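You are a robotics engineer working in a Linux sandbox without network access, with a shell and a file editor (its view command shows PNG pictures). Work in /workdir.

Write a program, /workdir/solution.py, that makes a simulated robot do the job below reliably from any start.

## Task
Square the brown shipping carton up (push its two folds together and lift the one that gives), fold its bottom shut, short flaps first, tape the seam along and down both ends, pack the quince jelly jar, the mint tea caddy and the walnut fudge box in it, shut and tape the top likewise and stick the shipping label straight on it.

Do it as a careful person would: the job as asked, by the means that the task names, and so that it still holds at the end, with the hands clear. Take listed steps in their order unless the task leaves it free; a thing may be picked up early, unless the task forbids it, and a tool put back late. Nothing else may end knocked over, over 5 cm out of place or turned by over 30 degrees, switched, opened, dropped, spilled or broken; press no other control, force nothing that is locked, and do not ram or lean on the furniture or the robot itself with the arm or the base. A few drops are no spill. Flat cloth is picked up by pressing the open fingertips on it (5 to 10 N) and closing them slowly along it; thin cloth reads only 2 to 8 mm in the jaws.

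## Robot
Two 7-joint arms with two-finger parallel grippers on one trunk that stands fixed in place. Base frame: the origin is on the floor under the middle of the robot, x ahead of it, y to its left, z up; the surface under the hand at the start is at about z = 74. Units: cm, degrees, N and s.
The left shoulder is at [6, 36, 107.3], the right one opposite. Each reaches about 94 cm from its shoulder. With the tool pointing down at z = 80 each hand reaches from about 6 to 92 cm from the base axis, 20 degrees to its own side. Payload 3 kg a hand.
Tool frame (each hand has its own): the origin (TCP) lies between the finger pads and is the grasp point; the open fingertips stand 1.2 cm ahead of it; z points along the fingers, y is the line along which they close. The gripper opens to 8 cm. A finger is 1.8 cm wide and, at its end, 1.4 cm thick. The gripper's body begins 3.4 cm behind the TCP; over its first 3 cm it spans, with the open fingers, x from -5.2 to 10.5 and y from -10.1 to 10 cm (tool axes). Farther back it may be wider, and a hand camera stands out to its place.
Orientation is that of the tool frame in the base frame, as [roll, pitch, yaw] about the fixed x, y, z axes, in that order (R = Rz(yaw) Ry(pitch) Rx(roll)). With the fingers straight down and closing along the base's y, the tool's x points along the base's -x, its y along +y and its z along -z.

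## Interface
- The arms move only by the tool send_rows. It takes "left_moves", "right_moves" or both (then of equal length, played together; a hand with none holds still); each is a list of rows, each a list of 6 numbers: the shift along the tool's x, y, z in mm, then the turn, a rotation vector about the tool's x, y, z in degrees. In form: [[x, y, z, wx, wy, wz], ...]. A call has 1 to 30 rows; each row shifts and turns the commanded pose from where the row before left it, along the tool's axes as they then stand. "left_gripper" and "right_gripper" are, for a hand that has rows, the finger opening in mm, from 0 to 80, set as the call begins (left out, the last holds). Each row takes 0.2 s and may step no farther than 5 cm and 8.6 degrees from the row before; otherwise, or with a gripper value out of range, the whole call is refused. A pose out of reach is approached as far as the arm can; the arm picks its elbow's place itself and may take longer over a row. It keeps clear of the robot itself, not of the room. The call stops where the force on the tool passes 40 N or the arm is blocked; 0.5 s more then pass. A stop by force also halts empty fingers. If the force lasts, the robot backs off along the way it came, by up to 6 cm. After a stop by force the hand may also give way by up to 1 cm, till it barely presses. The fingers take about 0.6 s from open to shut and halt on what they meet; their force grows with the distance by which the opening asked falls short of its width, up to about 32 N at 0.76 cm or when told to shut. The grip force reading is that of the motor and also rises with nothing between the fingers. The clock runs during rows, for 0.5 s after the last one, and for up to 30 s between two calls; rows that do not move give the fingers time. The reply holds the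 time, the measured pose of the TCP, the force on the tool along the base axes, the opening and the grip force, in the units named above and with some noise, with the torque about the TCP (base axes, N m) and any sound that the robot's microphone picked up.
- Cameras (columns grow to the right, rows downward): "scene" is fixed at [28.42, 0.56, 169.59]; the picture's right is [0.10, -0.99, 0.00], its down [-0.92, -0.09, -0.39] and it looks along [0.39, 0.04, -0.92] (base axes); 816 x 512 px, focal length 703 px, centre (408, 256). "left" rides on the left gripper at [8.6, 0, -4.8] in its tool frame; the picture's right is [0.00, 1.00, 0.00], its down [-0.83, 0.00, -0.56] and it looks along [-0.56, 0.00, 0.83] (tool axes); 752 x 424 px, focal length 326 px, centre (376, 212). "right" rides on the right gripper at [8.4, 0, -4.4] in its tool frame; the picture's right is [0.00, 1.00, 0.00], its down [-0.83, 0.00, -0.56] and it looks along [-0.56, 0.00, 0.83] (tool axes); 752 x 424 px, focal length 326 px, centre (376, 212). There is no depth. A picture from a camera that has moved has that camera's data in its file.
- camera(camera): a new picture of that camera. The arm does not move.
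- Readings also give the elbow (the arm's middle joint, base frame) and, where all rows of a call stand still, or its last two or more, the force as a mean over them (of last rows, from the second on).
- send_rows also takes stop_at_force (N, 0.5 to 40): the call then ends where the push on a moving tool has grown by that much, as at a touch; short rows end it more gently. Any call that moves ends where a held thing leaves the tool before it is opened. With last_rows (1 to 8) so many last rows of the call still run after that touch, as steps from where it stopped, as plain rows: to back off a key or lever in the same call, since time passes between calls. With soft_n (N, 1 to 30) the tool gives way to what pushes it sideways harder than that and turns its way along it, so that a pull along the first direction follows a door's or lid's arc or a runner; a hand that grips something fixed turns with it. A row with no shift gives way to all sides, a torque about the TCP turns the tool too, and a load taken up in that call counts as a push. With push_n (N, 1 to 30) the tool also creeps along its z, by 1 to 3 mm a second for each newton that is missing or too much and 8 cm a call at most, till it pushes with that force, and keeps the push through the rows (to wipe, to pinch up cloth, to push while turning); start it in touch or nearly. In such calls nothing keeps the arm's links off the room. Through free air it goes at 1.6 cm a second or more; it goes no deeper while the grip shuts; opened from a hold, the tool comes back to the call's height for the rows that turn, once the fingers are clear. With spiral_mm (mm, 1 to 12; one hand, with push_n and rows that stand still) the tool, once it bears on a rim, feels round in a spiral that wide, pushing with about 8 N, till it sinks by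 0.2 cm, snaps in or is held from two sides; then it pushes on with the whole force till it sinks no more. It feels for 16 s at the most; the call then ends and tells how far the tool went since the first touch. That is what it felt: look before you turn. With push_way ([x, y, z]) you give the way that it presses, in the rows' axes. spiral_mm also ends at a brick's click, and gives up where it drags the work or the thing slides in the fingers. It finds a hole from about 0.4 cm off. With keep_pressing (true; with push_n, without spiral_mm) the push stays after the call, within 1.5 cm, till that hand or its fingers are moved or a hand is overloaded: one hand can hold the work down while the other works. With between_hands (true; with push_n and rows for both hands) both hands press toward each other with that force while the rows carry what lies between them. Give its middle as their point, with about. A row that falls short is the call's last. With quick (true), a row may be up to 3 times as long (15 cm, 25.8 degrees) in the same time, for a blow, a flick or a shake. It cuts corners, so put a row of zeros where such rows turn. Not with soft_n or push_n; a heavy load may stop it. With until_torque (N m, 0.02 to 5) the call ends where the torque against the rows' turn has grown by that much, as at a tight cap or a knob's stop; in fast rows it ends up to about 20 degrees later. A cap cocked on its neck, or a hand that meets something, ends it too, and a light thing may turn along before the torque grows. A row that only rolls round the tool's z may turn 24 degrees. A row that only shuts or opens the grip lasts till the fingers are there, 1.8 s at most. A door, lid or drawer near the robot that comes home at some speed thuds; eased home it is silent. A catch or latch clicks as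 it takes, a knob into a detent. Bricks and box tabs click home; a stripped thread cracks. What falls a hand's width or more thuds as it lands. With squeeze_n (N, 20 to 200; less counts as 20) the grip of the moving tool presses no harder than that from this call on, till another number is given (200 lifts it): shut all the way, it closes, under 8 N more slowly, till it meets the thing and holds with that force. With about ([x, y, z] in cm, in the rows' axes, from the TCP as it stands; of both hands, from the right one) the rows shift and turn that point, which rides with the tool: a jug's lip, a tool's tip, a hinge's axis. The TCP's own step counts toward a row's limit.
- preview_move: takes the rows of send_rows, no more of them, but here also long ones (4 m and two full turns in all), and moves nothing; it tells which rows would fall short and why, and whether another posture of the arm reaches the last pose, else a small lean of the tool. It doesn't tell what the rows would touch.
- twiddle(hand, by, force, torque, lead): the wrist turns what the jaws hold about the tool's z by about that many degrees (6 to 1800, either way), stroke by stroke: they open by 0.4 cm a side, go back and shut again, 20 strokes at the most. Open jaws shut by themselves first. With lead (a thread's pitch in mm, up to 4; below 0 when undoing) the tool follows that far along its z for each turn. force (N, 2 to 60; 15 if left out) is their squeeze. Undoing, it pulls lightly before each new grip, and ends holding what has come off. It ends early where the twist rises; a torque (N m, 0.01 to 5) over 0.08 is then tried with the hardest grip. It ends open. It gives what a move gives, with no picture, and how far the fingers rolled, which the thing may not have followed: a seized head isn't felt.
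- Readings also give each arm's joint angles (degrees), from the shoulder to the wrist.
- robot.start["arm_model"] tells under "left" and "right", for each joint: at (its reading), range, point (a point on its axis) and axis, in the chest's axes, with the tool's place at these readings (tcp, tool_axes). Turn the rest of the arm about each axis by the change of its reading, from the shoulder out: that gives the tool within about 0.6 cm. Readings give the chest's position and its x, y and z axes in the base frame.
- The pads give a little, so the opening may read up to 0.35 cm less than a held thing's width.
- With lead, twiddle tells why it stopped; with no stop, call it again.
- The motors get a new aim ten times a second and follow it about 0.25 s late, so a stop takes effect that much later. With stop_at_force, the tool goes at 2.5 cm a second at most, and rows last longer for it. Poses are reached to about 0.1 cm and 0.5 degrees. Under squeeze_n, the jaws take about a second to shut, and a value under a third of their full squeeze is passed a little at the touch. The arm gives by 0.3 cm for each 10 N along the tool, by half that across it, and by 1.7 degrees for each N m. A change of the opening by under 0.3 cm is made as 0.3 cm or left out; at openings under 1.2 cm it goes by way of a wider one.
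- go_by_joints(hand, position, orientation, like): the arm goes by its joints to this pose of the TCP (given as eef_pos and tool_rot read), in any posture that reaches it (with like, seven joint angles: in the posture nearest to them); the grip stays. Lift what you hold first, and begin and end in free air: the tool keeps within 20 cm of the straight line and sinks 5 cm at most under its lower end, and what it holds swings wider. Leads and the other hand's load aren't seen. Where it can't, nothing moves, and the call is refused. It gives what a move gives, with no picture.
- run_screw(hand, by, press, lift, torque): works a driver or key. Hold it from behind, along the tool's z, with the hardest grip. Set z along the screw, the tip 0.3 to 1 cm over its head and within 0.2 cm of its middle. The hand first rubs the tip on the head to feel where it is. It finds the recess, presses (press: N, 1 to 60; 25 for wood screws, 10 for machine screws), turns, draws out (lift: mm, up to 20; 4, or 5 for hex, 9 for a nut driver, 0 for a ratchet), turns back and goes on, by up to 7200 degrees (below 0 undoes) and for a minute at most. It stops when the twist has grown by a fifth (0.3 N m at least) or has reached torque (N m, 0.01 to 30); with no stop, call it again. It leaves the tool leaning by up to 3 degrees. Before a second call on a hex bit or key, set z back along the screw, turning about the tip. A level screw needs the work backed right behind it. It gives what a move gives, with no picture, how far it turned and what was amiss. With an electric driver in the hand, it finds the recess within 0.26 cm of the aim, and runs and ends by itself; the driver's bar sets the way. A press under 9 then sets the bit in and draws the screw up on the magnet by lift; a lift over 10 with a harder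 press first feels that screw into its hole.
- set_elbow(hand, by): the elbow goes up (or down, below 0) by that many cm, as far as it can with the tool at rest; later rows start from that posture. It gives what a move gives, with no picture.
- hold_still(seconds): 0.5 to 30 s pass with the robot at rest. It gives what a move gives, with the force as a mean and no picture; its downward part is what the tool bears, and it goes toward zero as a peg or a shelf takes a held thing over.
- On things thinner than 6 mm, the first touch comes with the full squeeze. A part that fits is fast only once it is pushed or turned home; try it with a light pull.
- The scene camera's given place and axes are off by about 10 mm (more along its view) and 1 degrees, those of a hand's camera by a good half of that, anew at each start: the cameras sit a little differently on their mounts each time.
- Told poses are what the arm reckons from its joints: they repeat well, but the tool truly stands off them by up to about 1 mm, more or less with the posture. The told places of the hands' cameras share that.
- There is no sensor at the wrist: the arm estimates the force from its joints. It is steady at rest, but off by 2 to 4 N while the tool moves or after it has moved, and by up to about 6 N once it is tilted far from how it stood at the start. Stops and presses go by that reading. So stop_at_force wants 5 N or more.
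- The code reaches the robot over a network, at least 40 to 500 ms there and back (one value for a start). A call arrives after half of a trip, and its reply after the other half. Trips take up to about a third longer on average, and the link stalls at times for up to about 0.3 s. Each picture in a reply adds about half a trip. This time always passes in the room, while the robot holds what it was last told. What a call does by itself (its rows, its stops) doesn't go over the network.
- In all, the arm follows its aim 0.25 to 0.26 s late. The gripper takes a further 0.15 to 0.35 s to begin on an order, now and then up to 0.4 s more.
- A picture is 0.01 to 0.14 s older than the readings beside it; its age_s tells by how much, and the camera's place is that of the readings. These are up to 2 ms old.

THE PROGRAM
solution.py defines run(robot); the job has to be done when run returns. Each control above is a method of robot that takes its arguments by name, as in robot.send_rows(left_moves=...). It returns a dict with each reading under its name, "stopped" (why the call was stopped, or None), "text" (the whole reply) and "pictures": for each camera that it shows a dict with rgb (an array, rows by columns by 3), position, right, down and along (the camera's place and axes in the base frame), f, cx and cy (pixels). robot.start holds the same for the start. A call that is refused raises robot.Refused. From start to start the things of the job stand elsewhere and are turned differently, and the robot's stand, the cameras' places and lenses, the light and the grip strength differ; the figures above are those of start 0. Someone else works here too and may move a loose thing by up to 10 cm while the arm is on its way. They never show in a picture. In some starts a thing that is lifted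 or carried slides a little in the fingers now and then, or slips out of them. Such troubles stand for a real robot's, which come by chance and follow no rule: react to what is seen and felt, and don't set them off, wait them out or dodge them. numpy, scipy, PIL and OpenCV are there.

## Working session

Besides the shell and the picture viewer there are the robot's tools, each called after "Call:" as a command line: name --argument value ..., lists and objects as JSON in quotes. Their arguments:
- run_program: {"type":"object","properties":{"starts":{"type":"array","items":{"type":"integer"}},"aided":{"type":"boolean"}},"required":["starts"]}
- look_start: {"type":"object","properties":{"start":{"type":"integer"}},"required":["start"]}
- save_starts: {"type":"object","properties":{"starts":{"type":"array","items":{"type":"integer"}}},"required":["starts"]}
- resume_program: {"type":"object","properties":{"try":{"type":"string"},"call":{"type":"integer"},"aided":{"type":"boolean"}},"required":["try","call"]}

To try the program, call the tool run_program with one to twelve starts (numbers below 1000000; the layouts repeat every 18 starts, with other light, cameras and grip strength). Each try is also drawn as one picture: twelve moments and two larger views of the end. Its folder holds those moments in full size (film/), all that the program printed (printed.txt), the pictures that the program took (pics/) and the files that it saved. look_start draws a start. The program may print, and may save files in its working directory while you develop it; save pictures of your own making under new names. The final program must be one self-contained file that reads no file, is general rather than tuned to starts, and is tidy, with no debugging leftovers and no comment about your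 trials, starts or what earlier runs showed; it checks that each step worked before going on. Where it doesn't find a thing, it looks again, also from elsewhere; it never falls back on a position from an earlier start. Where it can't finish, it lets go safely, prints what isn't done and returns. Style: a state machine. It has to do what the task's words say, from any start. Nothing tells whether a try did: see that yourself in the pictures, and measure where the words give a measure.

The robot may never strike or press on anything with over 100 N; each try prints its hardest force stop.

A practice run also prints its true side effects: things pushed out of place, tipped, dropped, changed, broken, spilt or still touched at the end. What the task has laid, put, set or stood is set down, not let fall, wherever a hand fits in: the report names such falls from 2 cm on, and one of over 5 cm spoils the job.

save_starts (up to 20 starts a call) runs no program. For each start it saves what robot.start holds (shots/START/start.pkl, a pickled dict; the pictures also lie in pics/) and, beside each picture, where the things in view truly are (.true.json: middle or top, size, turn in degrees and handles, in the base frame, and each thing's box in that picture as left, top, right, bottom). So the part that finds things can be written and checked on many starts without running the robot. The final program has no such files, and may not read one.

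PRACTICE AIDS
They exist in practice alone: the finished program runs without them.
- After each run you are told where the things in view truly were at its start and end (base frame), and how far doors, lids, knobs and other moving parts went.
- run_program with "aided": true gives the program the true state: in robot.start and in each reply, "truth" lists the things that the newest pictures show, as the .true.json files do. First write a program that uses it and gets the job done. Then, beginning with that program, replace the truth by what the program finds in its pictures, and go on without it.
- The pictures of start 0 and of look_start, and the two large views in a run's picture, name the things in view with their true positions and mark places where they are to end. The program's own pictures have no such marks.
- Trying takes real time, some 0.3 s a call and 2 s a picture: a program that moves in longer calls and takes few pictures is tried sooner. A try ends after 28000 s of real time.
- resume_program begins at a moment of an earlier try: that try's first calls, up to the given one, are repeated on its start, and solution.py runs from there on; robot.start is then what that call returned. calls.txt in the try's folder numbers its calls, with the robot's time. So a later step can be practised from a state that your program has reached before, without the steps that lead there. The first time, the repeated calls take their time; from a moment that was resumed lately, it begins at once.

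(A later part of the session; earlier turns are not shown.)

```bash
cd /workdir && sed -n 450,605p src/g_job.py; cat src/e_arms.py src/f_poses.py
```

```text
    def pick_gift(self):
        waiting = [name for name in GIFTS if name not in self.packed]
        if not waiting:
            self.done.add('packing the gifts')
            return 'raise_flaps'
        arms, name = self.arms, waiting[0]
        berth = BERTHS[name]
        hold = pose(np.add(berth.grip, BOARD * Z), gift_tool(name))

        def grip_of(T):
            return level(T[:3, 3], wrap(yaw_of(T if name == 'fudge' else self.things['gift board']), 180)) @ hold

        grip = grip_of(self.see_thing(name, 'left', lambda T: shifted(grip_of(T), 10 * Z)))
        arms.move(left=shifted(grip, 4.5 * Z), step=2, grip=10 * berth.width + 16)
        if arms.move(left=grip, step=.5, stop_at_force=10):
            raise Setback(f'the fingers came down on the {name}')
        if abs(arms.grip('left', 0, squeeze_n=20) - berth.width) > .6:
            raise Setback(f'the fingers missed the {name}')
        self.held, self.gift_place = name, grip
        arms.move(left=lifted(grip, TABLE + 19.5 + berth.grip[2]), step=2)
        return 'put_gift'

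    def put_gift(self):
        arms, name = self.arms, self.held
        above, *way = packing_poses(self.see_carton('right').T, name)
        arms.park('right')
        arms.move(left=above, step=2, spin=5)
        arms.move(left=way, step=.5, stop_at_force=12)
        if arms.at('left')[2, 3] > way[-1][2, 3] + 2:
            arms.move(left=lifted(arms.aim['left'], above[2, 3]), step=1.5)
            raise Setback(f'the {name} met something on its way down')
        arms.grip('left', 10 * arms.width('left') + 9)
        self.held = None
        arms.move(left=way[-2::-1] + [above], step=1)
        return 'check_gift'

    def check_gift(self):
        """Looks down into the carton for the gift that is due."""
        name, C = list(GIFTS)[len(self.packed)], self.carton.T
        berth = C @ pose([*np.subtract(BERTHS[name].way[-1], BERTHS[name].grip)[:2], 1.5 * CARD - LID - BOARD])
        views = []
        for above in [packing_poses(C, name)[0]] + [C @ pose([x, y, 22], DOWN) for x, y in ((4, -2), (1, 3))]:
            views += self.look(left=above)
            if find_thing(name, views, berth, 2.5, 20, shaded=True) is not None:
                self.packed.append(name)
                break
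        return 'pick_gift'

    # ------------------------------------------------------------ label

    def take_label(self):
        """Pinches the end of the label that stands out from the feeder and peels it off."""
        arms = self.arms
        arms.park('left')
        end = pose([-LABEL[0], 0, LABEL[2]])
        L = self.see_thing('label', 'right', lambda T: T @ end @ pose(14 * Z, DOWN)) @ end
        arms.jump('right', label_pose(L, -3, 14, 52), LABEL_JOINTS)
        arms.move(right=label_pose(L, -2.5, 5, 52), step=1.5, grip=26)
        if arms.move(right=[label_pose(L, x, 0, 52) for x in (-2, 1.5)], step=.5, stop_at_force=12):
            raise Setback('the fingers ran into the label feeder')
        arms.move(right=label_pose(L, 1.6, 1, 52), step=.25, rest=4, grip=0, squeeze_n=200)
        self.held = 'label'
        arms.move(right=[label_pose(L, x, z, 52) for x, z in ((3, 4), (5, 8))], step=.5)
        arms.move(right=label_pose(L, 4, 14, 52), step=1)
        return 'stick_label'

    def stick_label(self):
        """Lets the label's free end touch down on the right long flap and lays the rest down behind it."""
        arms = self.arms
        F = self.see_carton('left').T @ pose([0, -3.7, LID])
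        arms.move(right=label_pose(F, -2.4, 12, 62), step=1.5)
        arms.move(right=[label_pose(F, *at) for at in ((-2.4, 6.5, 62), (-2.6, 5.2, 62), (-3.2, 3.8, 60), (-3.6, 2.6, 54), (-3.8, 2, 48))],
                  step=.4, spin=2)
        arms.grip('right', 12)
        self.held = None
        arms.move(right=[label_pose(F, x, z, 48) for x, z in ((-8, 2), (-10, 5))], step=.3)
        arms.move(right=label_pose(F, -10, 18, 48))
        arms.jump('right', PARK['right'], EASY_JOINTS['right'])
        return 'smooth_label'

    def smooth_label(self):
        arms = self.arms
        carton = self.see_carton()
        label = find_stuck_label(self.views, carton)
        if label is None:
            return 'take_label'
        arms.park('left')
        spots = [label @ pose([x, 0, TIP], DOWN) for x in np.linspace(4.7, -4.7, 7)]
        arms.move(right=shifted(spots[0], 6 * Z), grip=30)
        arms.move(right=shifted(spots[0], Z), step=1)
        if not arms.nudge('right', -2 * Z, step=.2, stop_at_force=6):
            raise Setback('the fingers did not meet the label')
        touch = arms.aim['right'][2, 3]
        arms.move(right=[lifted(T, touch + z) for T in spots for z in (1.2, -.3, -.3, 1.2)], step=.75)
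        arms.nudge('right', 16 * Z, step=3)
        return 'check_label'

    def check_label(self):
        carton = self.see_carton()
        label = find_stuck_label(self.views, carton)
        if label is not None and abs(wrap(yaw_of(label) - carton.yaw, 180)) < 8:
            self.done.add('sticking the label on')
        return None

    # ------------------------------------------------------------ setbacks

    def recover(self, state):
        """Brings the hands up out of the work and names the state to go on with."""
        arms = self.arms
        arms.wait(1)
        carrier = None if self.held is None else 'left' if self.held in GIFTS else 'right'
        if self.held in ('gun', *GIFTS) and arms.width(carrier) < 1.5:
            state, self.held, carrier = 'take_gun' if self.held == 'gun' else 'pick_gift', None, None
        arms.settle()
        for hand in HANDS:
            if hand != carrier:
                arms.grip(hand, max(30, 10 * arms.width(hand) + 6))
            T = arms.aim[hand] @ pose(-1.5 * Z * (hand != carrier))
            with contextlib.suppress(OutOfReach):
                arms.move(**{hand: [T, lifted(T, max(T[2, 3], 110))]}, step=1.5)
        arms.park(*(hand for hand in HANDS if hand != carrier))
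        return {'square': 'check_square', 'align_gun': 'return_gun', 'tape': 'return_gun', 'slide_back': 'fold_long_flaps',
                'tip_over': 'stand_up'}.get(state, state)

    def let_go(self):
        """Puts back what a hand still holds and clears the work."""
        if self.held == 'gun':
            self.return_gun()
        elif self.held in GIFTS:
            self.arms.move(left=lifted(self.gift_place, self.arms.aim['left'][2, 3]), step=2)
            self.arms.move(left=self.gift_place, step=.5, stop_at_force=10)
            self.arms.grip('left', 75)
            self.arms.nudge('left', 15 * Z, step=2)
        self.arms.park(*HANDS)


def run(robot):
    job, state, visits, trouble = Job(robot), 'survey', collections.Counter(), None
    while state:
        stage = state, job.end, len(job.packed)
        job.visit = visits[stage]
        visits[stage] += 1
        if job.visit == VISITS:
            break
        try:
            state = getattr(job, state)()
        except Setback as setback:
            trouble = setback
            for attempt in range(3):
                with contextlib.suppress(Setback):
                    state = job.recover(state)
                    break
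    with contextlib.suppress(Setback):
        job.let_go()
    undone = [step for step in STEPS if step not in job.done]
    print(f'Not done: {", ".join(undone)}. Last trouble: {trouble}.' if undone else 'The carton is packed, taped and labelled.')


# ---------------------------------------------------------------- arms

class Setback(Exception):
    """A step did not go as planned."""


class OutOfReach(Setback):
    """An arm stopped short of a pose."""


CAMERA = pose([8.5, 0, -4.6], axes([-.562, 0, .827], Y))
PARK = both(lambda side: pose([52, 34 * side, 113], DOWN))
EASY_JOINTS = both(lambda side: np.array([-side, -16, 5 * side, 130, side, 62, 3 * side], float))


def sight(eye, target, heading=None):
    """Tool pose that puts the hand's camera at eye, looking at target."""
    along = unit(np.subtract(target, eye))
    ahead = Z if heading is None else [cos(heading), sin(heading), 1]
    return pose(eye, axes(along, np.cross(ahead, along))) @ np.linalg.inv(CAMERA)


def row(A, B):
    spin = Rotation.from_matrix(A[:3, :3].T @ B[:3, :3]).as_rotvec(degrees=True)
    return [*(10 * local(A, B[:3, 3])).tolist(), *spin.tolist()]


class Arms:
    """The robot's controls, in terms of poses in the base frame."""

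    def __init__(self, robot):
        self.robot, self.reading, self.sounds = robot, robot.start, []
        self.settle()

    def at(self, hand):
        R = Rotation.from_euler('xyz', self.reading[hand + '_tool_rot'], degrees=True).as_matrix()
        return pose(self.reading[hand + '_eef_pos'], R)

    def force(self, hand):
        return np.array(self.reading[hand + '_ft_force'])

    def width(self, hand):
        return self.reading[hand + '_grip_width']

    def settle(self):
        """Takes the measured poses as the commanded ones, as the robot does after a stop."""
        self.aim = {hand: self.at(hand) for hand in HANDS}

    def call(self, control, **arguments):
        try:
            self.reading = getattr(self.robot, control)(**arguments)
        except self.robot.Refused as refusal:
            self.settle()
            raise Setback(f'a motion was refused ({refusal})')
        self.sounds += re.findall(r'\w+', ' '.join(re.findall(r'heard:(.*)', self.reading['text'])))
        return self.reading['stopped']

    def wait(self, seconds):
        self.call('hold_still', seconds=seconds)

    def picture(self, hand):
        return self.robot.camera(camera=hand)['pictures'][hand]

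    def move(self, left=None, right=None, step=4., spin=8., rest=0, grip=None, **options):
        """Takes the hands through a pose or a list of poses each. Tells whether a touch ended the motion."""
        ways = {hand: np.reshape(way, (-1, 4, 4)) for hand, way in zip(HANDS, (left, right)) if way is not None}
        track = {hand: [self.aim[hand]] for hand in ways}
        for goals in zip(*ways.values()):
            legs = [(poses[-1], goal) for poses, goal in zip(track.values(), goals)]
            count = max(1, math.ceil(np.max([np.divide(apart(*leg), (step, spin)) for leg in legs]) - 1e-6))
            for poses, leg in zip(track.values(), legs):
                poses += [blend(*leg, k / count) for k in range(1, count + 1)]
        rows = {hand: [row(a, b) for a, b in zip(poses, poses[1:])] + [[0.] * 6] * rest for hand, poses in track.items()}
        if grip is not None:
            options.update({hand + '_gripper': float(min(grip, 80)) for hand in ways})
        for first in range(0, max(map(len, rows.values())), 30):
            stopped = self.call('send_rows', **{hand + '_moves': rows[hand][first:first + 30] for hand in ways}, **options)
            if stopped:
                self.settle()
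                if 'stop_at_force' in options and 'changed by' in stopped:
                    return True
                raise Setback(stopped)
            self.aim.update({hand: poses[min(first + 30, len(poses) - 1)] for hand, poses in track.items()})
            short = any(np.max(np.divide(apart(self.aim[hand], self.at(hand)), (3.5, 12))) > 1 for hand in ways)
            if short or 'push_n' in options or 'out of reach' in self.reading['text']:
                self.aim.update({hand: self.at(hand) for hand in ways})
            if short and 'push_n' not in options:
                raise OutOfReach('a pose was out of reach')
        return False

    def nudge(self, hand, by, **options):
        return self.move(**{hand: shifted(self.aim[hand], by)}, **options)

    def grip(self, hand, opening, **options):
        """Sets the opening in mm and returns the width between the fingers in cm."""
        self.nudge(hand, [0, 0, 0], grip=opening, rest=5, **options)
        return self.width(hand)

    def stroke(self, hand, by, toward, force, idle, step=.4, lead_in=3):
        """Moves a hand along a surface while it presses toward it. idle is its force reading out of touch."""
        T, push = self.aim[hand], float(np.clip(force - idle @ toward, 1, 30))
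        self.move(**{hand: [T] * lead_in + [shifted(T, by)]}, step=step, push_n=push, push_way=(toward @ T[:3, :3]).tolist())

    def heard(self, sound):
        """Whether this sound came up since the last time of asking."""
        sounds, self.sounds = self.sounds, []
        return sound in sounds

    def jump(self, hand, T, like):
        """Goes to a pose by the joints, into the posture nearest to the given one."""
        angles = Rotation.from_matrix(T[:3, :3]).as_euler('xyz', degrees=True)
        stopped = self.call('go_by_joints', hand=hand, position=T[:3, 3].tolist(), orientation=angles.tolist(),
                            like=[float(q) for q in like])
        self.settle()
        if stopped:
            raise Setback(stopped)

    def twisted(self, hand):
        return abs(self.reading[hand + '_joint angles'] - EASY_JOINTS[hand])[[0, 2, 4]].max() > 55

    def park(self, *hands):
        """Brings hands that are clear of the work to their resting poses, in an untwisted posture."""
        with contextlib.suppress(OutOfReach):
            self.move(**{hand: PARK[hand] for hand in hands}, spin=7, grip=80)
        for hand in hands:
            if abs(self.reading[hand + '_joint angles'] - EASY_JOINTS[hand]).max() > 25:
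                self.jump(hand, PARK[hand], EASY_JOINTS[hand])
        self.aim.update({hand: self.at(hand) for hand in hands})


# ---------------------------------------------------------------- where the hands go

TIP = 1.2
SIDEWAYS = axes(-Z, -Y)
FOLD, FOLD_OPENING, FOLD_OFFSET = 19.4, 14, -2.4   # the TCP's y at the touch, the opening, the TCP's x
ROLLER = np.array([-17., -3.3, .2])
PROD = 8.                                          # from the grip to where a sagging gun is pushed back
GUN_GRIP = pose([-3.1, -1.7, 4.2], DOWN)
GUN_CARRY = pose([62, -20, 117], axes(Y, Z))
GUN_JOINTS = [0, 10, -5, 115, 88, 95, 50]
LABEL_JOINTS = [-5, 25, 15, 123, -150, 30, 60]

# Eye, target and heading of the left camera's first views; the right one takes their mirror images.
SURVEY = np.array([[44, 26, 122, 74, 12, 74, -10], [58, 42, 118, 76, 8, 74, -70],
                   [42, 20, 110, 90, 14, 78, 25], [58, 24, 118, 68, 18, 74, -25]], float)
LOOKS = np.array([[-13, 23, 33], [-20, 17, 31], [-4, 24, 30]], float)

# For each gift: the tool's roll and yaw in the carton, the grip in the gift's frame, and the TCP's way down.
Berth = collections.namedtuple('Berth', 'roll yaw grip width way')
BERTHS = {
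    'jar': Berth(12, -90, [0, 0, 6.1], 5.4, [[0, 4.15, 16], [0, 4.15, 6.3]]),
    'caddy': Berth(0, 0, [0, 0, 6.8], 5.2, [[4.4, 1.2, 18.5], [4.4, 1.2, 12], [5.7, 1.5, 11], [5.7, 1.5, 7.4]]),
    'fudge': Berth(5, -90, [0, 1.5, 3.9], 4.6, [[-.6, -1.7, 16], [-.6, -1.7, 5.4]]),
}


def sweep(first, last):
    return np.linspace(first, last, 1 + math.ceil(abs(last - first) / 10))


def rising_fold_pose(F, y, angle):
    """Left fingertips on the fold that rises, from its place y in the flat carton's frame F."""
    press = np.interp(angle, (5, 10, 24, 45, 52, 62, 72, 87), (1.3, .8, -.4, -1.2, -1.2, -1.75, -1.8, -2.9))
    sink = np.interp(angle, (2, 26, 52, 62, 87), (0, .8, .8, .2, -.2))
    return F @ pose([FOLD_OFFSET, y - press - 22.3 * (1 - cos(angle)) + drift(angle), .62 + 22.3 * sin(angle) - sink], SIDEWAYS)


def resting_fold_pose(F, y, angle):
    """Right fingertips behind the fold that stays down, leaning away as the wall rises."""
    lean = np.interp(angle, (52, 62, 72), (0, 14, 22))
    return F @ placed(turn(X, lean) @ SIDEWAYS, [-.9, 0, TIP], [FOLD_OFFSET, y + 2.1 + drift(angle), .2 + lean / 24])


def drift(angle):
    """How far the carton is slid to the left while it opens, to leave room for bending it past square."""
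    return np.interp(angle, (62, 72, 80, 87), (0, 2, 6, 11))


def beside_fold(F, side, gap, z=TIP + .2):
    return F @ pose([FOLD_OFFSET, side * (FOLD + gap), z], SIDEWAYS)


def fold_room(F, things):
    """Clearance of the left and of the right hand at the folds of a flat carton whose frame is F."""
    hand = hand_points(FOLD_OPENING / 10)
    ways = [beside_fold(F, 1, 0)], [beside_fold(F, -1, 0)] + [resting_fold_pose(F, -FOLD, angle) for angle in (62, 66)]
    return np.array([clearance(np.vstack([apply(T, hand) for T in way]), things) for way in ways])


def best_slide(F, things, edge):
    """The shift of the flat carton that leaves the hands most room at its folds, and that room."""
    outline = apply(F, lattice((-12.7, 12.7), (-18.6, 18.6), (.5, .5)))
    options = [(fold_room(F, things).min(), np.zeros(3))]
    for x in np.arange(edge + 3 - F[0, 3], 3, 1.5):
        slide = np.array([x, 0, 0])
        for _ in range(5):
            left, right = np.minimum(fold_room(shifted(F, slide), things), 1.8)
            slide[1] += (left - right) / 2
        if min(clearance(outline + share * slide, things) for share in (.25, .5, .75, 1)) > -.2:
            options.append((fold_room(shifted(F, slide), things).min(), slide))
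    room, slide = max(options, key=lambda option: min(option[0], 1.8) * (1 - .015 * np.linalg.norm(option[1])))
    return slide, min(room, 1.8)


def beside_flap(reach, hinge, angle, radius, off):
    """Distance from the carton's middle and height of a point beside a flap, outside it if off > 0."""
    return reach - radius * sin(angle) + off * cos(angle), hinge + radius * cos(angle) + off * sin(angle)


def short_flap_pose(C, side, angle, y=0):
    """One open finger against the outside of a short flap."""
    radius = np.interp(angle, (0, 25, 45, 65, 85, 110, 135), (6, 5.5, 4.8, 4.2, 3.6, 3.3, 3.2))
    x, z = beside_flap(LENGTH + .15, SHORT_HINGE, angle, radius, .2)
    edge = np.interp(angle, (65, 85), (5.4, 4))
    return C @ placed(turn(Y, 20 * side) @ axes(-Z, Y), [0, -side * edge, TIP], [side * x, y, z])


def at_long_flap(C, side, lean, tool_point, x, y, z):
    return C @ placed(turn(X, -lean * side) @ axes(-Z, side * Y), tool_point, [x, side * y, z])


def long_flap_pose(C, side, angle, x=0, lean=33):
    """Both fingertips against the outside of a long flap."""
    radius = np.interp(angle, (0, 25, 45, 65, 80, 95), (6, 5.7, 5.2, 4.4, 3.8, 3.4))
    edge = np.interp(angle + lean, (78, 98), (-.9, .9))
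    return at_long_flap(C, side, lean, [edge, 0, TIP], x, *beside_flap(WIDTH + .15, LONG_HINGE, angle, radius, .2))


def spreading_pose(C, side, angle):
    """Both fingertips against the inside of a long flap."""
    radius = np.interp(angle, (-125, -95, -75, -25), (4.2, 4.6, 5, 5.4))
    lean = np.interp(angle, (-95, -75, -50, -25), (0, 10, 20, 25))
    edge = np.interp(angle, (-95, -75), (-.9, .9))
    return at_long_flap(C, side, lean, [edge, 0, TIP], 0, *beside_flap(WIDTH + .15, LONG_HINGE, angle, radius, -.2))


def raising_pose(C, side, angle, gap=0):
    """The sides of the fingers against the edge of a long flap that leans outward."""
    y, z = beside_flap(WIDTH + .15, LONG_HINGE, angle, FLAP, 0)
    return at_long_flap(C, side, np.interp(angle, (-70, -58, -45, -30), (30, 20, 5, 0)), [-.9, 0, -.4], 0, y + gap, z)


def clamp_pose(C, side, half):
    """Fingertips flat on a long wall, near the end next to the robot."""
    up = turn(Y, -30) @ Z
    return C @ placed(axes(-side * cos(8) * Y - sin(8) * up, up), [.7, 0, TIP], [-7, side * half, 1.5])


def seam_hold_pose(C, x, z, lean):
    """A fingertip on either side of the seam."""
    return C @ placed(turn(Y, -lean) @ DOWN, [.9, 0, TIP], [x, 0, z])


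def gun_pose(C, sag, x, z, lean):
    """The gun's roller in the plane of the seam, its handle leaning toward the robot."""
    return C @ placed(turn(Y, -lean) @ axes(Y, Z), ROLLER - ROLLER[0] * sin(sag) * Z, [x, 0, z])


def prod_pose(depth):
    """The left fingertips facing the side of the carried gun, this far ahead of the right hand's TCP."""
    return placed(axes(-cos(20) * Y - sin(20) * Z, Z), TIP * Z, apply(GUN_CARRY, [-PROD, 1, depth]))


def gift_tool(name):
    berth = BERTHS[name]
    return turn(X, berth.roll) @ turn(Z, berth.yaw) @ DOWN


def packing_poses(C, name):
    """The hand's way from above the carton down to where it sets this gift."""
    berth = BERTHS[name]
    way = [C @ pose(np.subtract(point, LID * Z), gift_tool(name)) for point in berth.way]
    return [lifted(way[0], TABLE + 19.5 + berth.grip[2])] + way


def label_pose(F, x, z, pitch):
    """The hand pitched forward with one finger over the other, as it holds the label's end."""
    return F @ placed(axes([sin(pitch), 0, -cos(pitch)], -Y), [0, 0, TIP], [x, 0, z])
```

```bash
cd /workdir && cat src/a_geometry.py src/b_views.py
```

```text
"""Squares, shuts, tapes, packs and labels a shipping carton with two arms. Units: cm, degrees, N."""
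import collections
import contextlib
import copy
import functools
import itertools
import math
import re

import cv2
import numpy as np
from scipy.optimize import least_squares
from scipy.spatial.transform import Rotation

# ---------------------------------------------------------------- geometry

X, Y, Z = np.eye(3)
TABLE = 74.0
HANDS = {'left': 1, 'right': -1}


def unit(v):
    v = np.asarray(v, float)
    return v / np.linalg.norm(v)


def sin(degrees):
    return math.sin(math.radians(degrees))


def cos(degrees):
    return math.cos(math.radians(degrees))


def wrap(angle, period=360):
    return (angle + period / 2) % period - period / 2


def turn(axis, degrees):
    x, y, z = axis
    K = np.array([[0, -z, y], [z, 0, -x], [-y, x, 0]])
    return np.eye(3) + sin(degrees) * K + (1 - cos(degrees)) * K @ K


def axes(z, x):
    """Rotation with the given z axis and its x axis as near as can be to x."""
    z = unit(z)
    x = unit(np.asarray(x, float) - z * np.dot(x, z))
    return np.column_stack([x, np.cross(z, x), z])


def pose(position, R=np.eye(3)):
    T = np.eye(4)
    T[:3, :3], T[:3, 3] = R, position
    return T


def level(position, yaw):
    return pose(position, turn(Z, yaw))


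def yaw_of(T):
    return math.degrees(math.atan2(T[1, 0], T[0, 0]))


def apply(T, points):
    return np.asarray(points, float) @ T[:3, :3].T + T[:3, 3]


def local(T, points):
    return (np.asarray(points, float) - T[:3, 3]) @ T[:3, :3]


def in_base(frames, parts, vectors, points=True):
    """Points or directions in the base frame, each given in the frame of its part."""
    return np.einsum('nij,nj->ni', frames[parts, :3, :3], vectors) + points * frames[parts, :3, 3]


def shifted(T, by):
    return pose(T[:3, 3] + np.asarray(by, float), T[:3, :3])


def lifted(T, height):
    return pose([T[0, 3], T[1, 3], height], T[:3, :3])


def placed(R, tool_point, place):
    """Pose with rotation R that puts a point of the tool at a place."""
    return pose(np.asarray(place, float) - R @ np.asarray(tool_point, float), R)


def blend(A, B, share):
    spin = Rotation.from_matrix(A[:3, :3].T @ B[:3, :3]).as_rotvec()
    return pose(A[:3, 3] + share * (B[:3, 3] - A[:3, 3]), A[:3, :3] @ Rotation.from_rotvec(share * spin).as_matrix())


def apart(A, B):
    """Distance and angle between two poses."""
    angle = Rotation.from_matrix(A[:3, :3].T @ B[:3, :3]).magnitude()
    return float(np.linalg.norm(A[:3, 3] - B[:3, 3])), math.degrees(angle)


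def both(make):
    """What make gives for each side (1 is left), by hand."""
    return {hand: make(side) for hand, side in HANDS.items()}


def other_hand(hand):
    return 'right' if hand == 'left' else 'left'


DOWN = axes(-Z, -X)


# ---------------------------------------------------------------- pictures

DIRECTIONS = 12
STILL = np.zeros((1, 3))

# Colours, as the logarithms of red over green, blue over green and green, each with its spread.
COLOURS = {
    'mat': ((-.1, -.26, 4.3), (.14, .14, 1.5)), 'card': ((.33, -.46, 4.3), (.2, .25, 2)),
    'gift board': ((.31, -.48, 4.7), (.17, .2, 1)), 'mailing board': ((.28, -.43, 5), (.2, .2, 1)),
    'jar': ((.28, -.8, 4.6), (.2, .25, 1.2)), 'caddy': ((-.48, -.61, 4.4), (.25, .3, 1)),
    'fudge': ((.12, -.19, 5.2), (.17, .17, .8)), 'label': ((.04, -.05, 5.45), (.15, .15, .7)),
    'gun': ((1.05, -.17, 4.3), (.45, .25, 1)),
}


class View:
    """A hand camera's picture with the camera's pose."""

    def __init__(self, hand, picture, mount=np.eye(4)):
        self.hand, self.rgb = hand, np.ascontiguousarray(picture['rgb'])
        self.f, self.centre = picture['f'], np.array([picture['cx'], picture['cy']], float) - .5
        self.told = pose(picture['position'], axes(picture['along'], picture['right']))
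        self.T = self.told @ mount
        self.size = np.array(self.rgb.shape[1::-1])
        self.maps = {}

    def project(self, points):
        p = local(self.T, points)
        return self.centre + self.f * p[..., :2] / np.maximum(p[..., 2:], 1e-3)

    def rays(self, pixels):
        p = (np.asarray(pixels, float) - self.centre) / self.f
        return np.concatenate([p, np.ones_like(p[..., :1])], -1)

    def free(self, pixels, margin=3):
        """Which pixels lie inside the picture and clear of the camera's own open fingers."""
        u, v = np.moveaxis(self.rays(pixels)[..., :2], -1, 0)
        inside = ((pixels >= margin) & (pixels <= self.size - 1 - margin)).all(-1)
        return inside & ~((v > .2) & (abs(u) > .3) & (abs(u) < .62 + 1.3 * (v - .2)))

    def usable(self):
        return np.array([self.free(np.column_stack(np.broadcast_arrays(np.arange(self.size[0]), row))) for row in range(self.size[1])])

    def tones(self):
        return cv2.GaussianBlur(np.log(self.rgb + np.float32(10)), (0, 0), .9)

    def gaps(self):
        """For each direction, the distance in tenths of a pixel from each pixel to the nearest edge that runs that way."""
        dx, dy = (cv2.Sobel(self.tones, -1, *order, scale=125) for order in ((1, 0), (0, 1)))
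        edges = (cv2.Canny(np.int16(dx), np.int16(dy), 35, 80, L2gradient=True) > 0) & self.usable
        a, b = (cv2.GaussianBlur(term.sum(2), (0, 0), 1.5) for term in (-2 * dx * dy, dy * dy - dx * dx))
        direction = np.arctan2(a, b) * DIRECTIONS / (2 * np.pi)
        clear = (np.uint8(~edges | (abs(wrap(direction - k, DIRECTIONS)) > 1)) for k in range(DIRECTIONS))
        return np.array([cv2.convertScaleAbs(cv2.distanceTransform(mask, cv2.DIST_L2, 3).clip(0, 25), alpha=10) for mask in clear])

    def support(self, tolerance, direction, row, column):
        """Near 1 on an edge that runs in this direction, and near 0 on average, however busy the picture is."""
        near = np.exp(-.5 * (np.arange(256, dtype=np.float32) / (10 * tolerance)) ** 2)
        if tolerance not in self.maps:
            self.maps[tolerance] = np.array([cv2.blur(near[gaps], (61, 61))[::8, ::8].copy() for gaps in self.gaps])
        return (near[self.gaps[direction, row, column]] - self.maps[tolerance][direction, row >> 3, column >> 3]) * self.usable[row, column]

    def likeness(self, colour, points, shifts=STILL):
        """For each shift of the points: 1 where they have this colour, -1 where they have another, 0 where they are not seen."""
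        if colour not in self.maps:
            middle, spread = np.float32(COLOURS[colour])
            off = (self.tones @ np.float32([[1, 0, 0], [-1, -1, 1], [0, 1, 0]]) - middle) / spread
            self.maps[colour] = np.int8((200 * np.exp(-.5 * (off ** 2).sum(2) ** 2) - 100) * self.usable)
        return self.maps[colour][self.trace(points, Z, shifts)[1:]] / 100

    def trace(self, points, tangents=Z, shifts=STILL):
        """For each shift of the points: the direction of their tangents in the picture, their row and their column."""
        R = self.T[:3, :3]
        x, y, z = np.float32(local(self.T, points).T)[:, None] + np.float32(shifts @ R).T[..., None]
        u, v = x / np.maximum(z, 1e-3), y / np.maximum(z, 1e-3)
        dx, dy, dz = np.float32(tangents @ R).T
        direction = np.int32(np.arctan2(dy - v * dz, dx - u * dz) * (DIRECTIONS / np.pi) + (DIRECTIONS + .5)) % DIRECTIONS
        column, row = (np.int32(np.clip(self.f * w + float(c + .5), 0, n - 1)) for w, c, n in zip((u, v), self.centre, self.size))
        return direction, row, column

    def edge_near(self, pixels, normals, reach):
        """How far along each normal the clearest edge within reach lies, and whether there is one."""
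        steps = np.arange(-reach - 1, reach + 1.1, .5)
        slope = 0
        for aside in (-1.5, 0, 1.5):
            line = (pixels + aside * normals[:, ::-1] * [1, -1])[:, None] + steps[:, None] * normals[:, None]
            tones = cv2.remap(self.tones, np.float32(line), None, cv2.INTER_LINEAR)
            slope = slope + (tones[:, 2:] - tones[:, :-2]) / 3
        slope = np.linalg.norm(slope, axis=2)
        before, at, after = slope[:, :-2], slope[:, 1:-1], slope[:, 2:]
        merit = np.sqrt(at) * ((at >= before) & (at > after) & (at > .03)) * np.exp(-(steps[2:-2] / reach) ** 2)
        best = np.arange(len(pixels)), merit.argmax(1)
        between = (after - before)[best] / np.maximum((2 * at - before - after)[best], 1e-6) / 4
        return steps[2:-2][best[1]] + between, merit[best] > 0


def calibrate(views):
    """Corrections to the told mounts of the hand cameras, from features matched between overlapping views."""
    sift, matcher, found = cv2.SIFT_create(2500, contrastThreshold=.012), cv2.BFMatcher(), []
    for view in views:
        grey = cv2.cvtColor(view.rgb, cv2.COLOR_RGB2GRAY)
        keys, marks = sift.detectAndCompute(np.uint8(255 * np.sqrt(grey / 255)), None)
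        pixels = np.array([k.pt for k in keys]) - .25
        keep = view.free(pixels) & (np.array([k.size for k in keys]) < 12)
        found.append((view.rays(pixels[keep]), np.sqrt(marks[keep] / marks[keep].sum(1, keepdims=True))))
    pairs = []
    for i, j in itertools.combinations(range(len(views)), 2):
        good = [a for a, b in matcher.knnMatch(found[i][1], found[j][1], k=2) if a.distance < .8 * b.distance]
        pairs.append((views[i], views[j], found[i][0][[m.queryIdx for m in good]], found[j][0][[m.trainIdx for m in good]]))

    def mounts(p):
        return {hand: pose(q[:3], Rotation.from_rotvec(q[3:], degrees=True).as_matrix()) for hand, q in zip(HANDS, p.reshape(2, 6))}

    def misses(p):
        M, out = mounts(p), []
        for a, b, ra, rb in pairs:
            T = np.linalg.inv(a.told @ M[a.hand]) @ b.told @ M[b.hand]
            E = np.cross(T[:3, 3], T[:3, :3].T).T
            la, lb = rb @ E.T, ra @ E
            out.append(a.f * (ra * la).sum(1) / np.sqrt((la[:, :2] ** 2 + lb[:, :2] ** 2).sum(1) + 1e-12))
        return np.concatenate(out)

    p = np.zeros(12)
    for scale, gate in ((3, 14), (1, 6), (.4, 2)):
        use = abs(misses(p)) < gate
        p = least_squares(lambda q: np.r_[misses(q)[use], q * .6], p, loss='cauchy', f_scale=scale).x
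    return mounts(p), int((abs(misses(p)) < .8).sum())
```

```bash
cd /workdir && cat src/c_models.py src/d_finding.py
```

```text
# ---------------------------------------------------------------- the things of the job

LENGTH, WIDTH, CARD, FLAP = 11., 7.5, .35, 7.6   # half inner length, half inner width, thickness, flap depth
SHORT_HINGE, LONG_HINGE, LID = 4.7, 5.1, 5.3     # heights over the middle of the walls
FLAT = 2.                                        # angle between the walls of the flat carton
BOARD = 1.2
GIFTS = {'jar': 7.1, 'caddy': 7.5, 'fudge': 4.}  # heights, in the order of packing
ROUND = 'jar', 'caddy'
BOARDS = {'gift board': tuple(GIFTS), 'mailing board': ('gun', 'label')}
LABEL = np.array([5.7, 3.8, 8.7])                # half length, half width, height on the feeder

# Room that each thing takes up, as ranges of x, y and z in its own frame, whose origin is on the table.
BULK = {
    'mailing board': [((-16.5, 16.5), (-13.75, 13.75), (-2, BOARD))],
    'gift board': [((-14.5, 14.5), (-5, 5), (-2, BOARD))],
    'label': [((-3.3, 8.5), (-6, 6), (0, 8.7)), ((-5.7, 0), (-3.8, 3.8), (8, 8.8))],
    'gun': [((-15.3, 0), (-2.7, -.7), (0, 5.6)), ((-1.7, 9.3), (-2, 4), (0, 7)), ((1, 6.6), (-4.6, 6.5), (0, 7)),
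            ((9, 15.4), (-6.3, 0), (0, 7))],
    'jar': [((-2.7, 2.7), (-2.7, 2.7), (0, 8.3))],
    'caddy': [((-2.6, 2.6), (-2.6, 2.6), (0, 8.7))],
    'fudge': [((-2.3, 2.3), (-3.75, 3.75), (0, 5.2))],
}


def lattice(*ranges):
    """Points about a centimetre apart that fill a box."""
    return np.array(list(itertools.product(*(np.linspace(a, b, 2 + int((b - a) / 1.3)) for a, b in ranges))))


def hand_points(opening):
    fingers = [lattice((-.9, .9), sorted(side * np.array([opening / 2, opening / 2 + thick])), height)
               for side in (1, -1) for thick, height in ((1.4, (0, 1.2)), (2.6, (-3.4, -1)))]
    return np.vstack(fingers + [lattice((-2.1, 2.9), (-10.1, 10.1), (-6, -3.4)), lattice((-5.2, -2.1), (-3, 3), (-7, -5.5)),
                                lattice((2.9, 10.9), (-2.6, 2.6), (-6, -4.6))])


def clearance(points, things):
    """Least distance from the points to any of the things; below zero inside one."""
    least = math.inf
    for name, T in things.items():
        p = local(T, points)
        for box in np.array(BULK[name]):
            out = abs(p - box.mean(1)) - np.diff(box)[:, 0] / 2
            least = min(least, (np.linalg.norm(np.maximum(out, 0), axis=1) + np.minimum(out.max(1), 0)).min())
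    return least


def rectangle(x, y, z, count=60):
    """Points and tangents along a level rectangle."""
    corners = np.array([(x[0], y[0], z), (x[1], y[0], z), (x[1], y[1], z), (x[0], y[1], z)])
    sides = np.roll(corners, -1, 0) - corners
    counts = np.ceil(count * abs(sides).sum(1) / abs(sides).sum())
    return np.array([[*(corner + side * (k + .5) / n), *unit(side)] for corner, side, n in zip(corners, sides, counts) for k in np.arange(n)])


def ring(x, y, z, radius):
    return np.array([[x + radius * cos(a), y + radius * sin(a), z, -sin(a), cos(a), 0] for a in range(0, 360, 10)])


# The outline of each thing's top, and the part of the top that has its colour.
TOPS = {
    'mailing board': (rectangle((-16.5, 16.5), (-13.75, 13.75), BOARD), lattice((-15, 15), (-12, 12), (BOARD, BOARD))[::26]),
    'gift board': (rectangle((-14.5, 14.5), (-5, 5), BOARD), lattice((-13.5, 13.5), (-4, 4), (BOARD, BOARD))[::10]),
    'label': (rectangle((-5.8, 5.8), (-3.85, 3.85), 8.8), lattice((-5, 5), (-3.2, 3.2), (8.7, 8.7))[::6]),
    'gun': (np.vstack([rectangle((-15.3, -2.3), (-2.7, -.7), 5.4, 40), ring(3.8, .95, 6.6, 3.75), ring(3.8, .95, 6.6, 5.5)]),
            lattice((-14.5, -3), (-1.7, -1.7), (5.6, 5.6))[::4]),
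    'jar': (ring(0, 0, 8.25, 2.6), ring(0, 0, 8.3, 1.7)[::4, :3]),
    'caddy': (ring(0, 0, 8.6, 2.58), ring(0, 0, 8.7, 1.7)[::4, :3]),
    'fudge': (rectangle((-2.3, 2.3), (-3.75, 3.75), 5.2, 40), lattice((-1.7, 1.7), (-3, 3), (5.2, 5.2))[::4]),
}


def plate_rims(halves):
    """Points along the rims of plates: the plate of each, its place and tangent there, and the two faces that meet at it."""
    rims = []
    for part, half in enumerate(halves):
        for along, a, b in itertools.product((0, 1), (1, -1), (1, -1)):
            tangent, faces = np.eye(3)[along], a * np.eye(3)[1 - along] + b * Z
            if part < 4 or faces[1] >= 0:
                rims += [(part, faces * half + at * tangent, tangent, faces)
                         for at in np.linspace(.6 - half[along], half[along] - .6, round(2 * half[along]))]
    return [np.array(column) for column in zip(*rims)]


class Model:
    """Something that stands at a place, turned by a yaw, and is made of parts that each have a frame."""

    def changed(self, **changes):
        other = copy.deepcopy(self)
        vars(other).update(changes)
        return other

    def nudged(self, by):
        return self.changed(place=self.place + by[:2], yaw=wrap(self.yaw + by[2]))


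class Thing(Model):
    """A rigid thing that stands level, known by its top."""

    def __init__(self, name, T):
        self.name, self.place, self.height, self.yaw = name, T[:2, 3], T[2, 3], yaw_of(T)
        self.slack = np.array([3, 3, 10. * (name not in ROUND)])

    @property
    def T(self):
        return level([*self.place, self.height], self.yaw)

    def frames(self):
        return self.T[None]

    def faces(self, frames):
        return apply(frames[0], TOPS[self.name][1])

    def edges(self, frames, eye, depth=1):
        outline = TOPS[self.name][0]
        return np.zeros(len(outline), int), outline[:, :3], outline[:, 3:]


class Carton(Model):
    """The carton as four walls and eight flaps.

    In its frame, x runs along the seam and z toward the end that is being worked on. That end is up when the
    carton stands and faces the robot when it lies on a short wall. Flaps are listed for that end and then the
    other, each as +x, +y, -x, -y, in degrees folded inward. skew is the angle between the walls.
    """
    name = 'card'
    WALLS = np.array([(WIDTH, SHORT_HINGE, CARD / 2), (LENGTH, LONG_HINGE, CARD / 2)] * 2)
    HALVES = np.vstack([WALLS] + [WALLS * [1, 0, 1] + [-.3, FLAP / 2, 0]] * 2)
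    RIMS = plate_rims(HALVES)

    def __init__(self, place, yaw, lying, skew=90.):
        self.place, self.yaw, self.lying, self.skew = np.array(place[:2], float), yaw, lying, skew
        self.flaps = np.zeros((2, 4))
        self.taped = [False, False]

    @property
    def foot(self):
        return LID if self.taped[1] else LONG_HINGE + FLAP

    @property
    def T(self):
        if not self.lying:
            return level([*self.place, TABLE + self.foot], self.yaw)
        R = turn(Z, self.yaw) @ turn(Y, -90) @ turn(Z, 90 - self.skew)
        return pose([*self.place, TABLE + CARD + LENGTH * sin(self.skew)], R)

    @property
    def slack(self):
        """How freely place, yaw, skew and the upper flaps may be fitted."""
        return np.array([3, 3, 10, 10 * (self.skew > 10)] + [0 if self.lying or self.taped[0] else 5] * 4)

    def nudged(self, by):
        other = super().nudged(by)
        other.skew += by[3]
        other.flaps[0] += by[4:]
        return other

    def frames(self):
        """Frames of the walls and of the flaps, with x along the plate and z across its thickness."""
        short = np.array([cos(self.skew), sin(self.skew), 0])
        along = np.array([short, -X, -short, X])
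        out = np.cross(along, Z)
        middles = np.array([LENGTH * X, WIDTH * short, -LENGTH * X, -WIDTH * short]) + CARD / 2 * out
        frames = np.tile(np.eye(4), (3, 4, 1, 1))
        frames[:, :, :3, 0], frames[0, :, :3, 1], frames[0, :, :3, 3] = along, Z, middles
        for flaps, end, angles in zip(frames[1:], (Z, -Z), np.radians(self.flaps)[..., None]):
            flaps[:, :3, 1] = end * np.cos(angles) - out * np.sin(angles)
            flaps[:, :3, 3] = middles + self.WALLS[:, 1:2] * end + FLAP / 2 * flaps[:, :3, 1]
        frames[..., :3, 2] = np.cross(frames[..., :3, 0], frames[..., :3, 1])
        return self.T @ frames.reshape(-1, 4, 4)

    def faces(self, frames):
        spots = self.HALVES[:, None] * [(a, b, 0) for a in (-.75, 0, .75) for b in (-.6, .6)]
        return (spots @ frames[:, :3, :3].swapaxes(1, 2) + frames[:, None, :3, 3]).reshape(-1, 3)

    def edges(self, frames, eye, depth=1):
        """The points that outline a plate as seen from eye and that no other plate hides, or with more depth, backs."""
        parts, points, tangents, faces = self.RIMS
        eyes = np.einsum('ni,nij->nj', eye - frames[:, :3, 3], frames[:, :3, :3])
        outline = (faces * eyes[parts] > self.HALVES[parts]).sum(1) == 1
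        parts, points, tangents = parts[outline], points[outline], tangents[outline]
        rays = (in_base(frames, parts, points) - eye) @ frames[:, :3, :3] + 1e-9
        a, b = ((side * self.HALVES - eyes)[:, None] / rays for side in (1, -1))
        hits = np.minimum(a, b).max(2) < np.minimum(np.maximum(a, b).min(2), depth)
        hinged = np.where((parts < 4) & (tangents[:, 0] > 0), parts + np.where(points[:, 1] > 0, 4, 8), parts)
        hits[[parts, hinged], np.arange(len(parts))] = False
        seen = ~hits.any(0)
        return parts[seen], points[seen], tangents[seen]

    def flipped(self):
        """The carton with its other end as the one that is being worked on."""
        return self.changed(skew=180 - self.skew, flaps=self.flaps[::-1, [2, 1, 0, 3]], taped=self.taped[::-1])

    def postures(self):
        """The ways in which the carton may have come to rest if a step went wrong."""
        standing = self.changed(lying=False, skew=90., taped=[False, self.taped[1]])
        ways = [standing, standing.changed(lying=True, yaw=0)]
        if self.taped[1]:
            return ways + [standing.flipped()]
        return ways + [Carton(self.place, 0, True, FLAT)]

    def facing(self, yaw):
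        """The standing carton, described from whichever of its two ends brings its yaw nearer to this one."""
        if abs(wrap(self.yaw - yaw)) <= 90:
            return self
        return self.changed(yaw=wrap(self.yaw + 180), flaps=np.roll(self.flaps, 2, 1))

    def grounded(self, T, gap=0):
        """Pose T of the carton, moved up or down to leave this gap to the table."""
        ends = [LID if taped else LONG_HINGE + FLAP for taped in self.taped]
        corners = list(itertools.product((-LENGTH - CARD, LENGTH + CARD), (-WIDTH - CARD, WIDTH + CARD), (ends[0], -ends[1])))
        return shifted(T, Z * (TABLE + gap - apply(T, corners)[:, 2].min()))


# ---------------------------------------------------------------- finding things

def merit(model, views, tolerance, shifts=STILL):
    """For each shift of the model: how well the pictures bear out its edges, and how well its colour."""
    frames, edges, colour, count = model.frames(), 0, 0, 0
    for view in views:
        parts, points, tangents = model.edges(frames, view.T[:3, 3])
        spots = view.trace(in_base(frames, parts, points), in_base(frames, parts, tangents, False), shifts)
        edges, count = edges + view.support(tolerance, *spots).sum(1), count + len(parts)
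        colour = colour + view.likeness(model.name, model.faces(frames), shifts).mean(1)
    return edges / count, colour / len(views), count


def search(model, views, reach, swing, step, spin, keep=1):
    """The best placings of a model, on a grid of shifts and turns about where it stands."""
    xs, ys, yaws = (np.arange(-(most // by), most // by + 1) * by for most, by in zip((*np.broadcast_to(reach, 2), swing), (step, step, spin)))
    shifts = np.array(list(itertools.product(xs, ys, [0])))
    scale = np.mean([view.f / np.linalg.norm(view.T[:3, 3] - model.T[:3, 3]) for view in views])
    tolerance = min((2, 3.5, 6), key=lambda pixels: abs(pixels - .6 * step * scale))
    scores = []
    for yaw in yaws:
        turned = model.changed(yaw=model.yaw + yaw)
        merits = (merit(turned, views, tolerance, some) for some in np.array_split(shifts, 1 + len(shifts) // 1000))
        scores.append(np.concatenate([edges + .12 * colour for edges, colour, _ in merits]))
    scores, found = np.array(scores), []
    for _ in range(keep):
        i, j = np.unravel_index(scores.argmax(), scores.shape)
        found.append(model.changed(place=model.place + shifts[j, :2], yaw=wrap(model.yaw + yaws[i])))
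        scores[np.ix_(abs(yaws - yaws[i]) <= 3 * spin, abs(shifts - shifts[j]).max(1) <= 2 * step)] = -9
    return found


def sightings(model, view, reach, depth=1):
    """The model's edge points that are in view, the normals there, and where the picture has an edge near them, if it has."""
    frames = model.frames()
    parts, points, tangents = model.edges(frames, view.T[:3, 3], depth)
    pixels, further = (view.project(in_base(frames, parts, points + k * tangents)) for k in (0, .1))
    normals = (further - pixels)[:, ::-1] * [1, -1]
    normals /= np.linalg.norm(normals, axis=1, keepdims=True) + 1e-9
    offsets, met = view.edge_near(pixels, normals, reach)
    return [column[view.free(pixels)] for column in (met, parts, points, normals, pixels + offsets[:, None] * normals)]


def fit(model, views, reaches=(5, 3, 2)):
    """Draws a model onto the edges in the pictures."""
    for reach in reaches:
        marks = [[column[met] for column in columns] for met, *columns in (sightings(model, view, reach) for view in views)]

        def misses(by):
            frames = model.nudged(by * model.slack).frames()
            return np.concatenate([((view.project(in_base(frames, parts, points)) - goals) * normals).sum(1)
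                                   for view, (parts, points, normals, goals) in zip(views, marks)] + [by])

        model = model.nudged(least_squares(misses, 0. * model.slack, loss='cauchy', f_scale=reach / 3, ftol=1e-3).x * model.slack)
    return model


def borne_out(model, views):
    """The share of the model's outline that lies on edges in the pictures."""
    frames, gaps, count = model.frames(), [], 0
    for view in views:
        parts, points, tangents = model.edges(frames, view.T[:3, 3], depth=9)
        spots = view.trace(in_base(frames, parts, points), in_base(frames, parts, tangents, False))
        gaps += list(view.gaps[spots][view.usable[spots[1:]]])
    return np.less(gaps, 22).sum() / max(len(gaps), 25)


def settle_flaps(carton, views):
    """Tries each upper flap at all angles and leaves it at the one that the pictures bear out best."""
    for flap in (1, 3, 0, 2):
        options = []
        for change in np.arange(-168, 169, 6):
            other = carton.changed()
            other.flaps[0, flap] += change
            if -125 < other.flaps[0, flap] < (100 if flap % 2 else 150):
                options.append((worth(other, views) - 3 * min(abs(change) / 30, 1), other))
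        carton = max(options, key=lambda option: option[0])[1]
    return carton


def worth(model, views):
    edges, colour, count = merit(model, views, 2)
    return (edges[0] - .25 + .12 * colour[0]) * count


def best(options, views, count=1):
    return sorted(options, key=lambda option: -worth(option, views))[:count]


def find_carton(views, guess, reach=12, swing=24):
    """The carton near where and as it is guessed to be, or None if the pictures do not bear that out."""
    flat, loose = guess.skew < 10, guess.flaps[:, ::2].max() < 30
    skews = [guess.skew] if flat else (78, 90, 102) if loose else [90]
    rough = [found for skew in skews for found in search(guess.changed(skew=skew), views, reach, swing, 1.2, 6, keep=3)]
    finer = [search(option.changed(skew=option.skew + change), views, 1.5, 6, .5, 2)[0]
             for option in rough for change in ([0] if flat else (-4, 0, 4))]
    carton, = best([fit(option, views, (5, 3)) for option in best(finer, views, 4)], views)
    for _ in range(2):
        if len(views) > 1 and carton.slack.all():
            carton = settle_flaps(carton, views)
        carton = fit(carton, views)
    return carton if borne_out(carton, views) > .58 else None


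def find_lost_carton(views, carton):
    found = [find_carton(views, posture, 18, 90) for posture in carton.postures()]
    return max(filter(None, found), key=lambda option: worth(option, views), default=None)


def find_thing(name, views, guess, reach=13, swing=45, shaded=False):
    """The pose of a thing near the guessed one and at its height, or None if the pictures show none."""
    radius = np.linalg.norm(TOPS[name][0][:, :2], axis=1).max()
    spin, turns = min(15, 75 / radius), name not in ROUND
    rough = search(Thing(name, guess), views, reach, swing * turns, min(1.3, radius / 3), spin, keep=5)
    finer = [search(option, views, 1.3, spin * turns, .3, spin / 3)[0] for option in rough]
    thing, = best([fit(option, views) for option in best(finer, views, 4)], views)
    if borne_out(thing, views) > .6 and (shaded or merit(thing, views, 2)[1][0] > -.15):
        return thing.T


def find_edge(views):
    """The x of the mat's near edge."""
    xs = np.arange(30, 75, .25)
    rows = np.array([(x, y, TABLE) for x in xs for y in range(-20, 21, 2)])
    mat = sum(view.likeness('mat', rows) for view in views).reshape(len(xs), -1).mean(1)
    rise = np.convolve(mat, np.repeat([1, -1], 10), 'valid')
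    return xs[rise.argmax() + 10] if rise.max() > 10 else None


def find_all(views):
    """The mat's edge, the flat carton and the other things by name, each None if it is not seen."""
    middle, table = level([72, 0, TABLE], 0), (26, 56)
    things = {name: find_thing(name, views, middle, table, 90) for names in BOARDS.values() for name in names}
    for board, names in BOARDS.items():
        places = [things[name][:3, 3] for name in names if things[name] is not None]
        things[board] = find_thing(board, views, pose(np.mean(places, 0)), 5.5, 90, shaded=True) if places else None
    return find_edge(views), find_carton(views, Carton(middle[:3, 3], 0, True, FLAT), (20, 30), 30), things


def find_stuck_label(views, carton):
    """The pose of the label's middle on the carton's top, or None."""
    T = find_thing('label', views, shifted(carton.T, (LID - LABEL[2]) * Z), 10)
    return None if T is None else shifted(T, LABEL[2] * Z)


def is_taped(views, carton):
    """Whether there is tape on both sides of the seam all along it. Next to bare card it is more orange, or it shines."""
    spots = np.array([[(x, y, LID) for x in np.arange(-10, 10.1)] for y in (-.7, .7, -5, 5)])
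    taped = False
    for view in views:
        spot = view.trace(apply(carton.T, spots.reshape(-1, 3)))[1:]
        _, green, blue = view.tones[spot].reshape(4, -1, 3).T.swapaxes(1, 2)
        bluer, brighter = (tone[:2] - np.median(tone[2:]) for tone in (blue - green, green))
        taped = taped | view.usable[spot].reshape(4, -1)[:2] & ((bluer < -.15) | (bluer > .1) & (brighter > .1))
    return taped.mean(1).min() > .85


def find_sag(view, tool):
    """By how many degrees the nose of the held gun has turned away from the hand, or None if its handle is not made out.

    The handle runs close by the hand's camera, and its two edges meet in the direction in which it points.
    """
    rows, middle = np.arange(10, int(.7 * view.size[1]), 6), int(view.centre[0])
    rise, shares, planes = np.gradient(view.tones[rows], axis=1), np.linspace(0, 1, len(rows)), []
    for side in (1, -1):
        edges = np.clip(np.minimum(np.linalg.norm(rise, axis=2), 4 * side * (rise[..., 0] - rise[..., 1])), 0, .15)
        tops, bottoms = np.meshgrid(middle - side * np.arange(-80, middle), middle - side * np.arange(-50, 200))
        score = sum(line[np.int32(tops + share * (bottoms - tops) + .5)] for line, share in zip(edges, shares)) / len(rows)
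        top, bottom = tops.flat[score.argmax()], bottoms.flat[score.argmax()]
        pixels = np.column_stack([top + shares * (bottom - top), rows])
        offsets, met = view.edge_near(pixels, np.tile([1., 0], (len(rows), 1)), 2)
        if score.max() < .06 or met.mean() < .7:
            return None
        slope, start = np.polyfit(rows[met], (pixels[:, 0] + offsets)[met], 1)
        planes.append(np.cross(*view.rays([(start, 0), (start + slope, 1)])))
    x, _, z = np.cross(*planes) @ view.T[:3, :3].T @ tool[:3, :3]
    return math.degrees(math.atan(-z / x))
```

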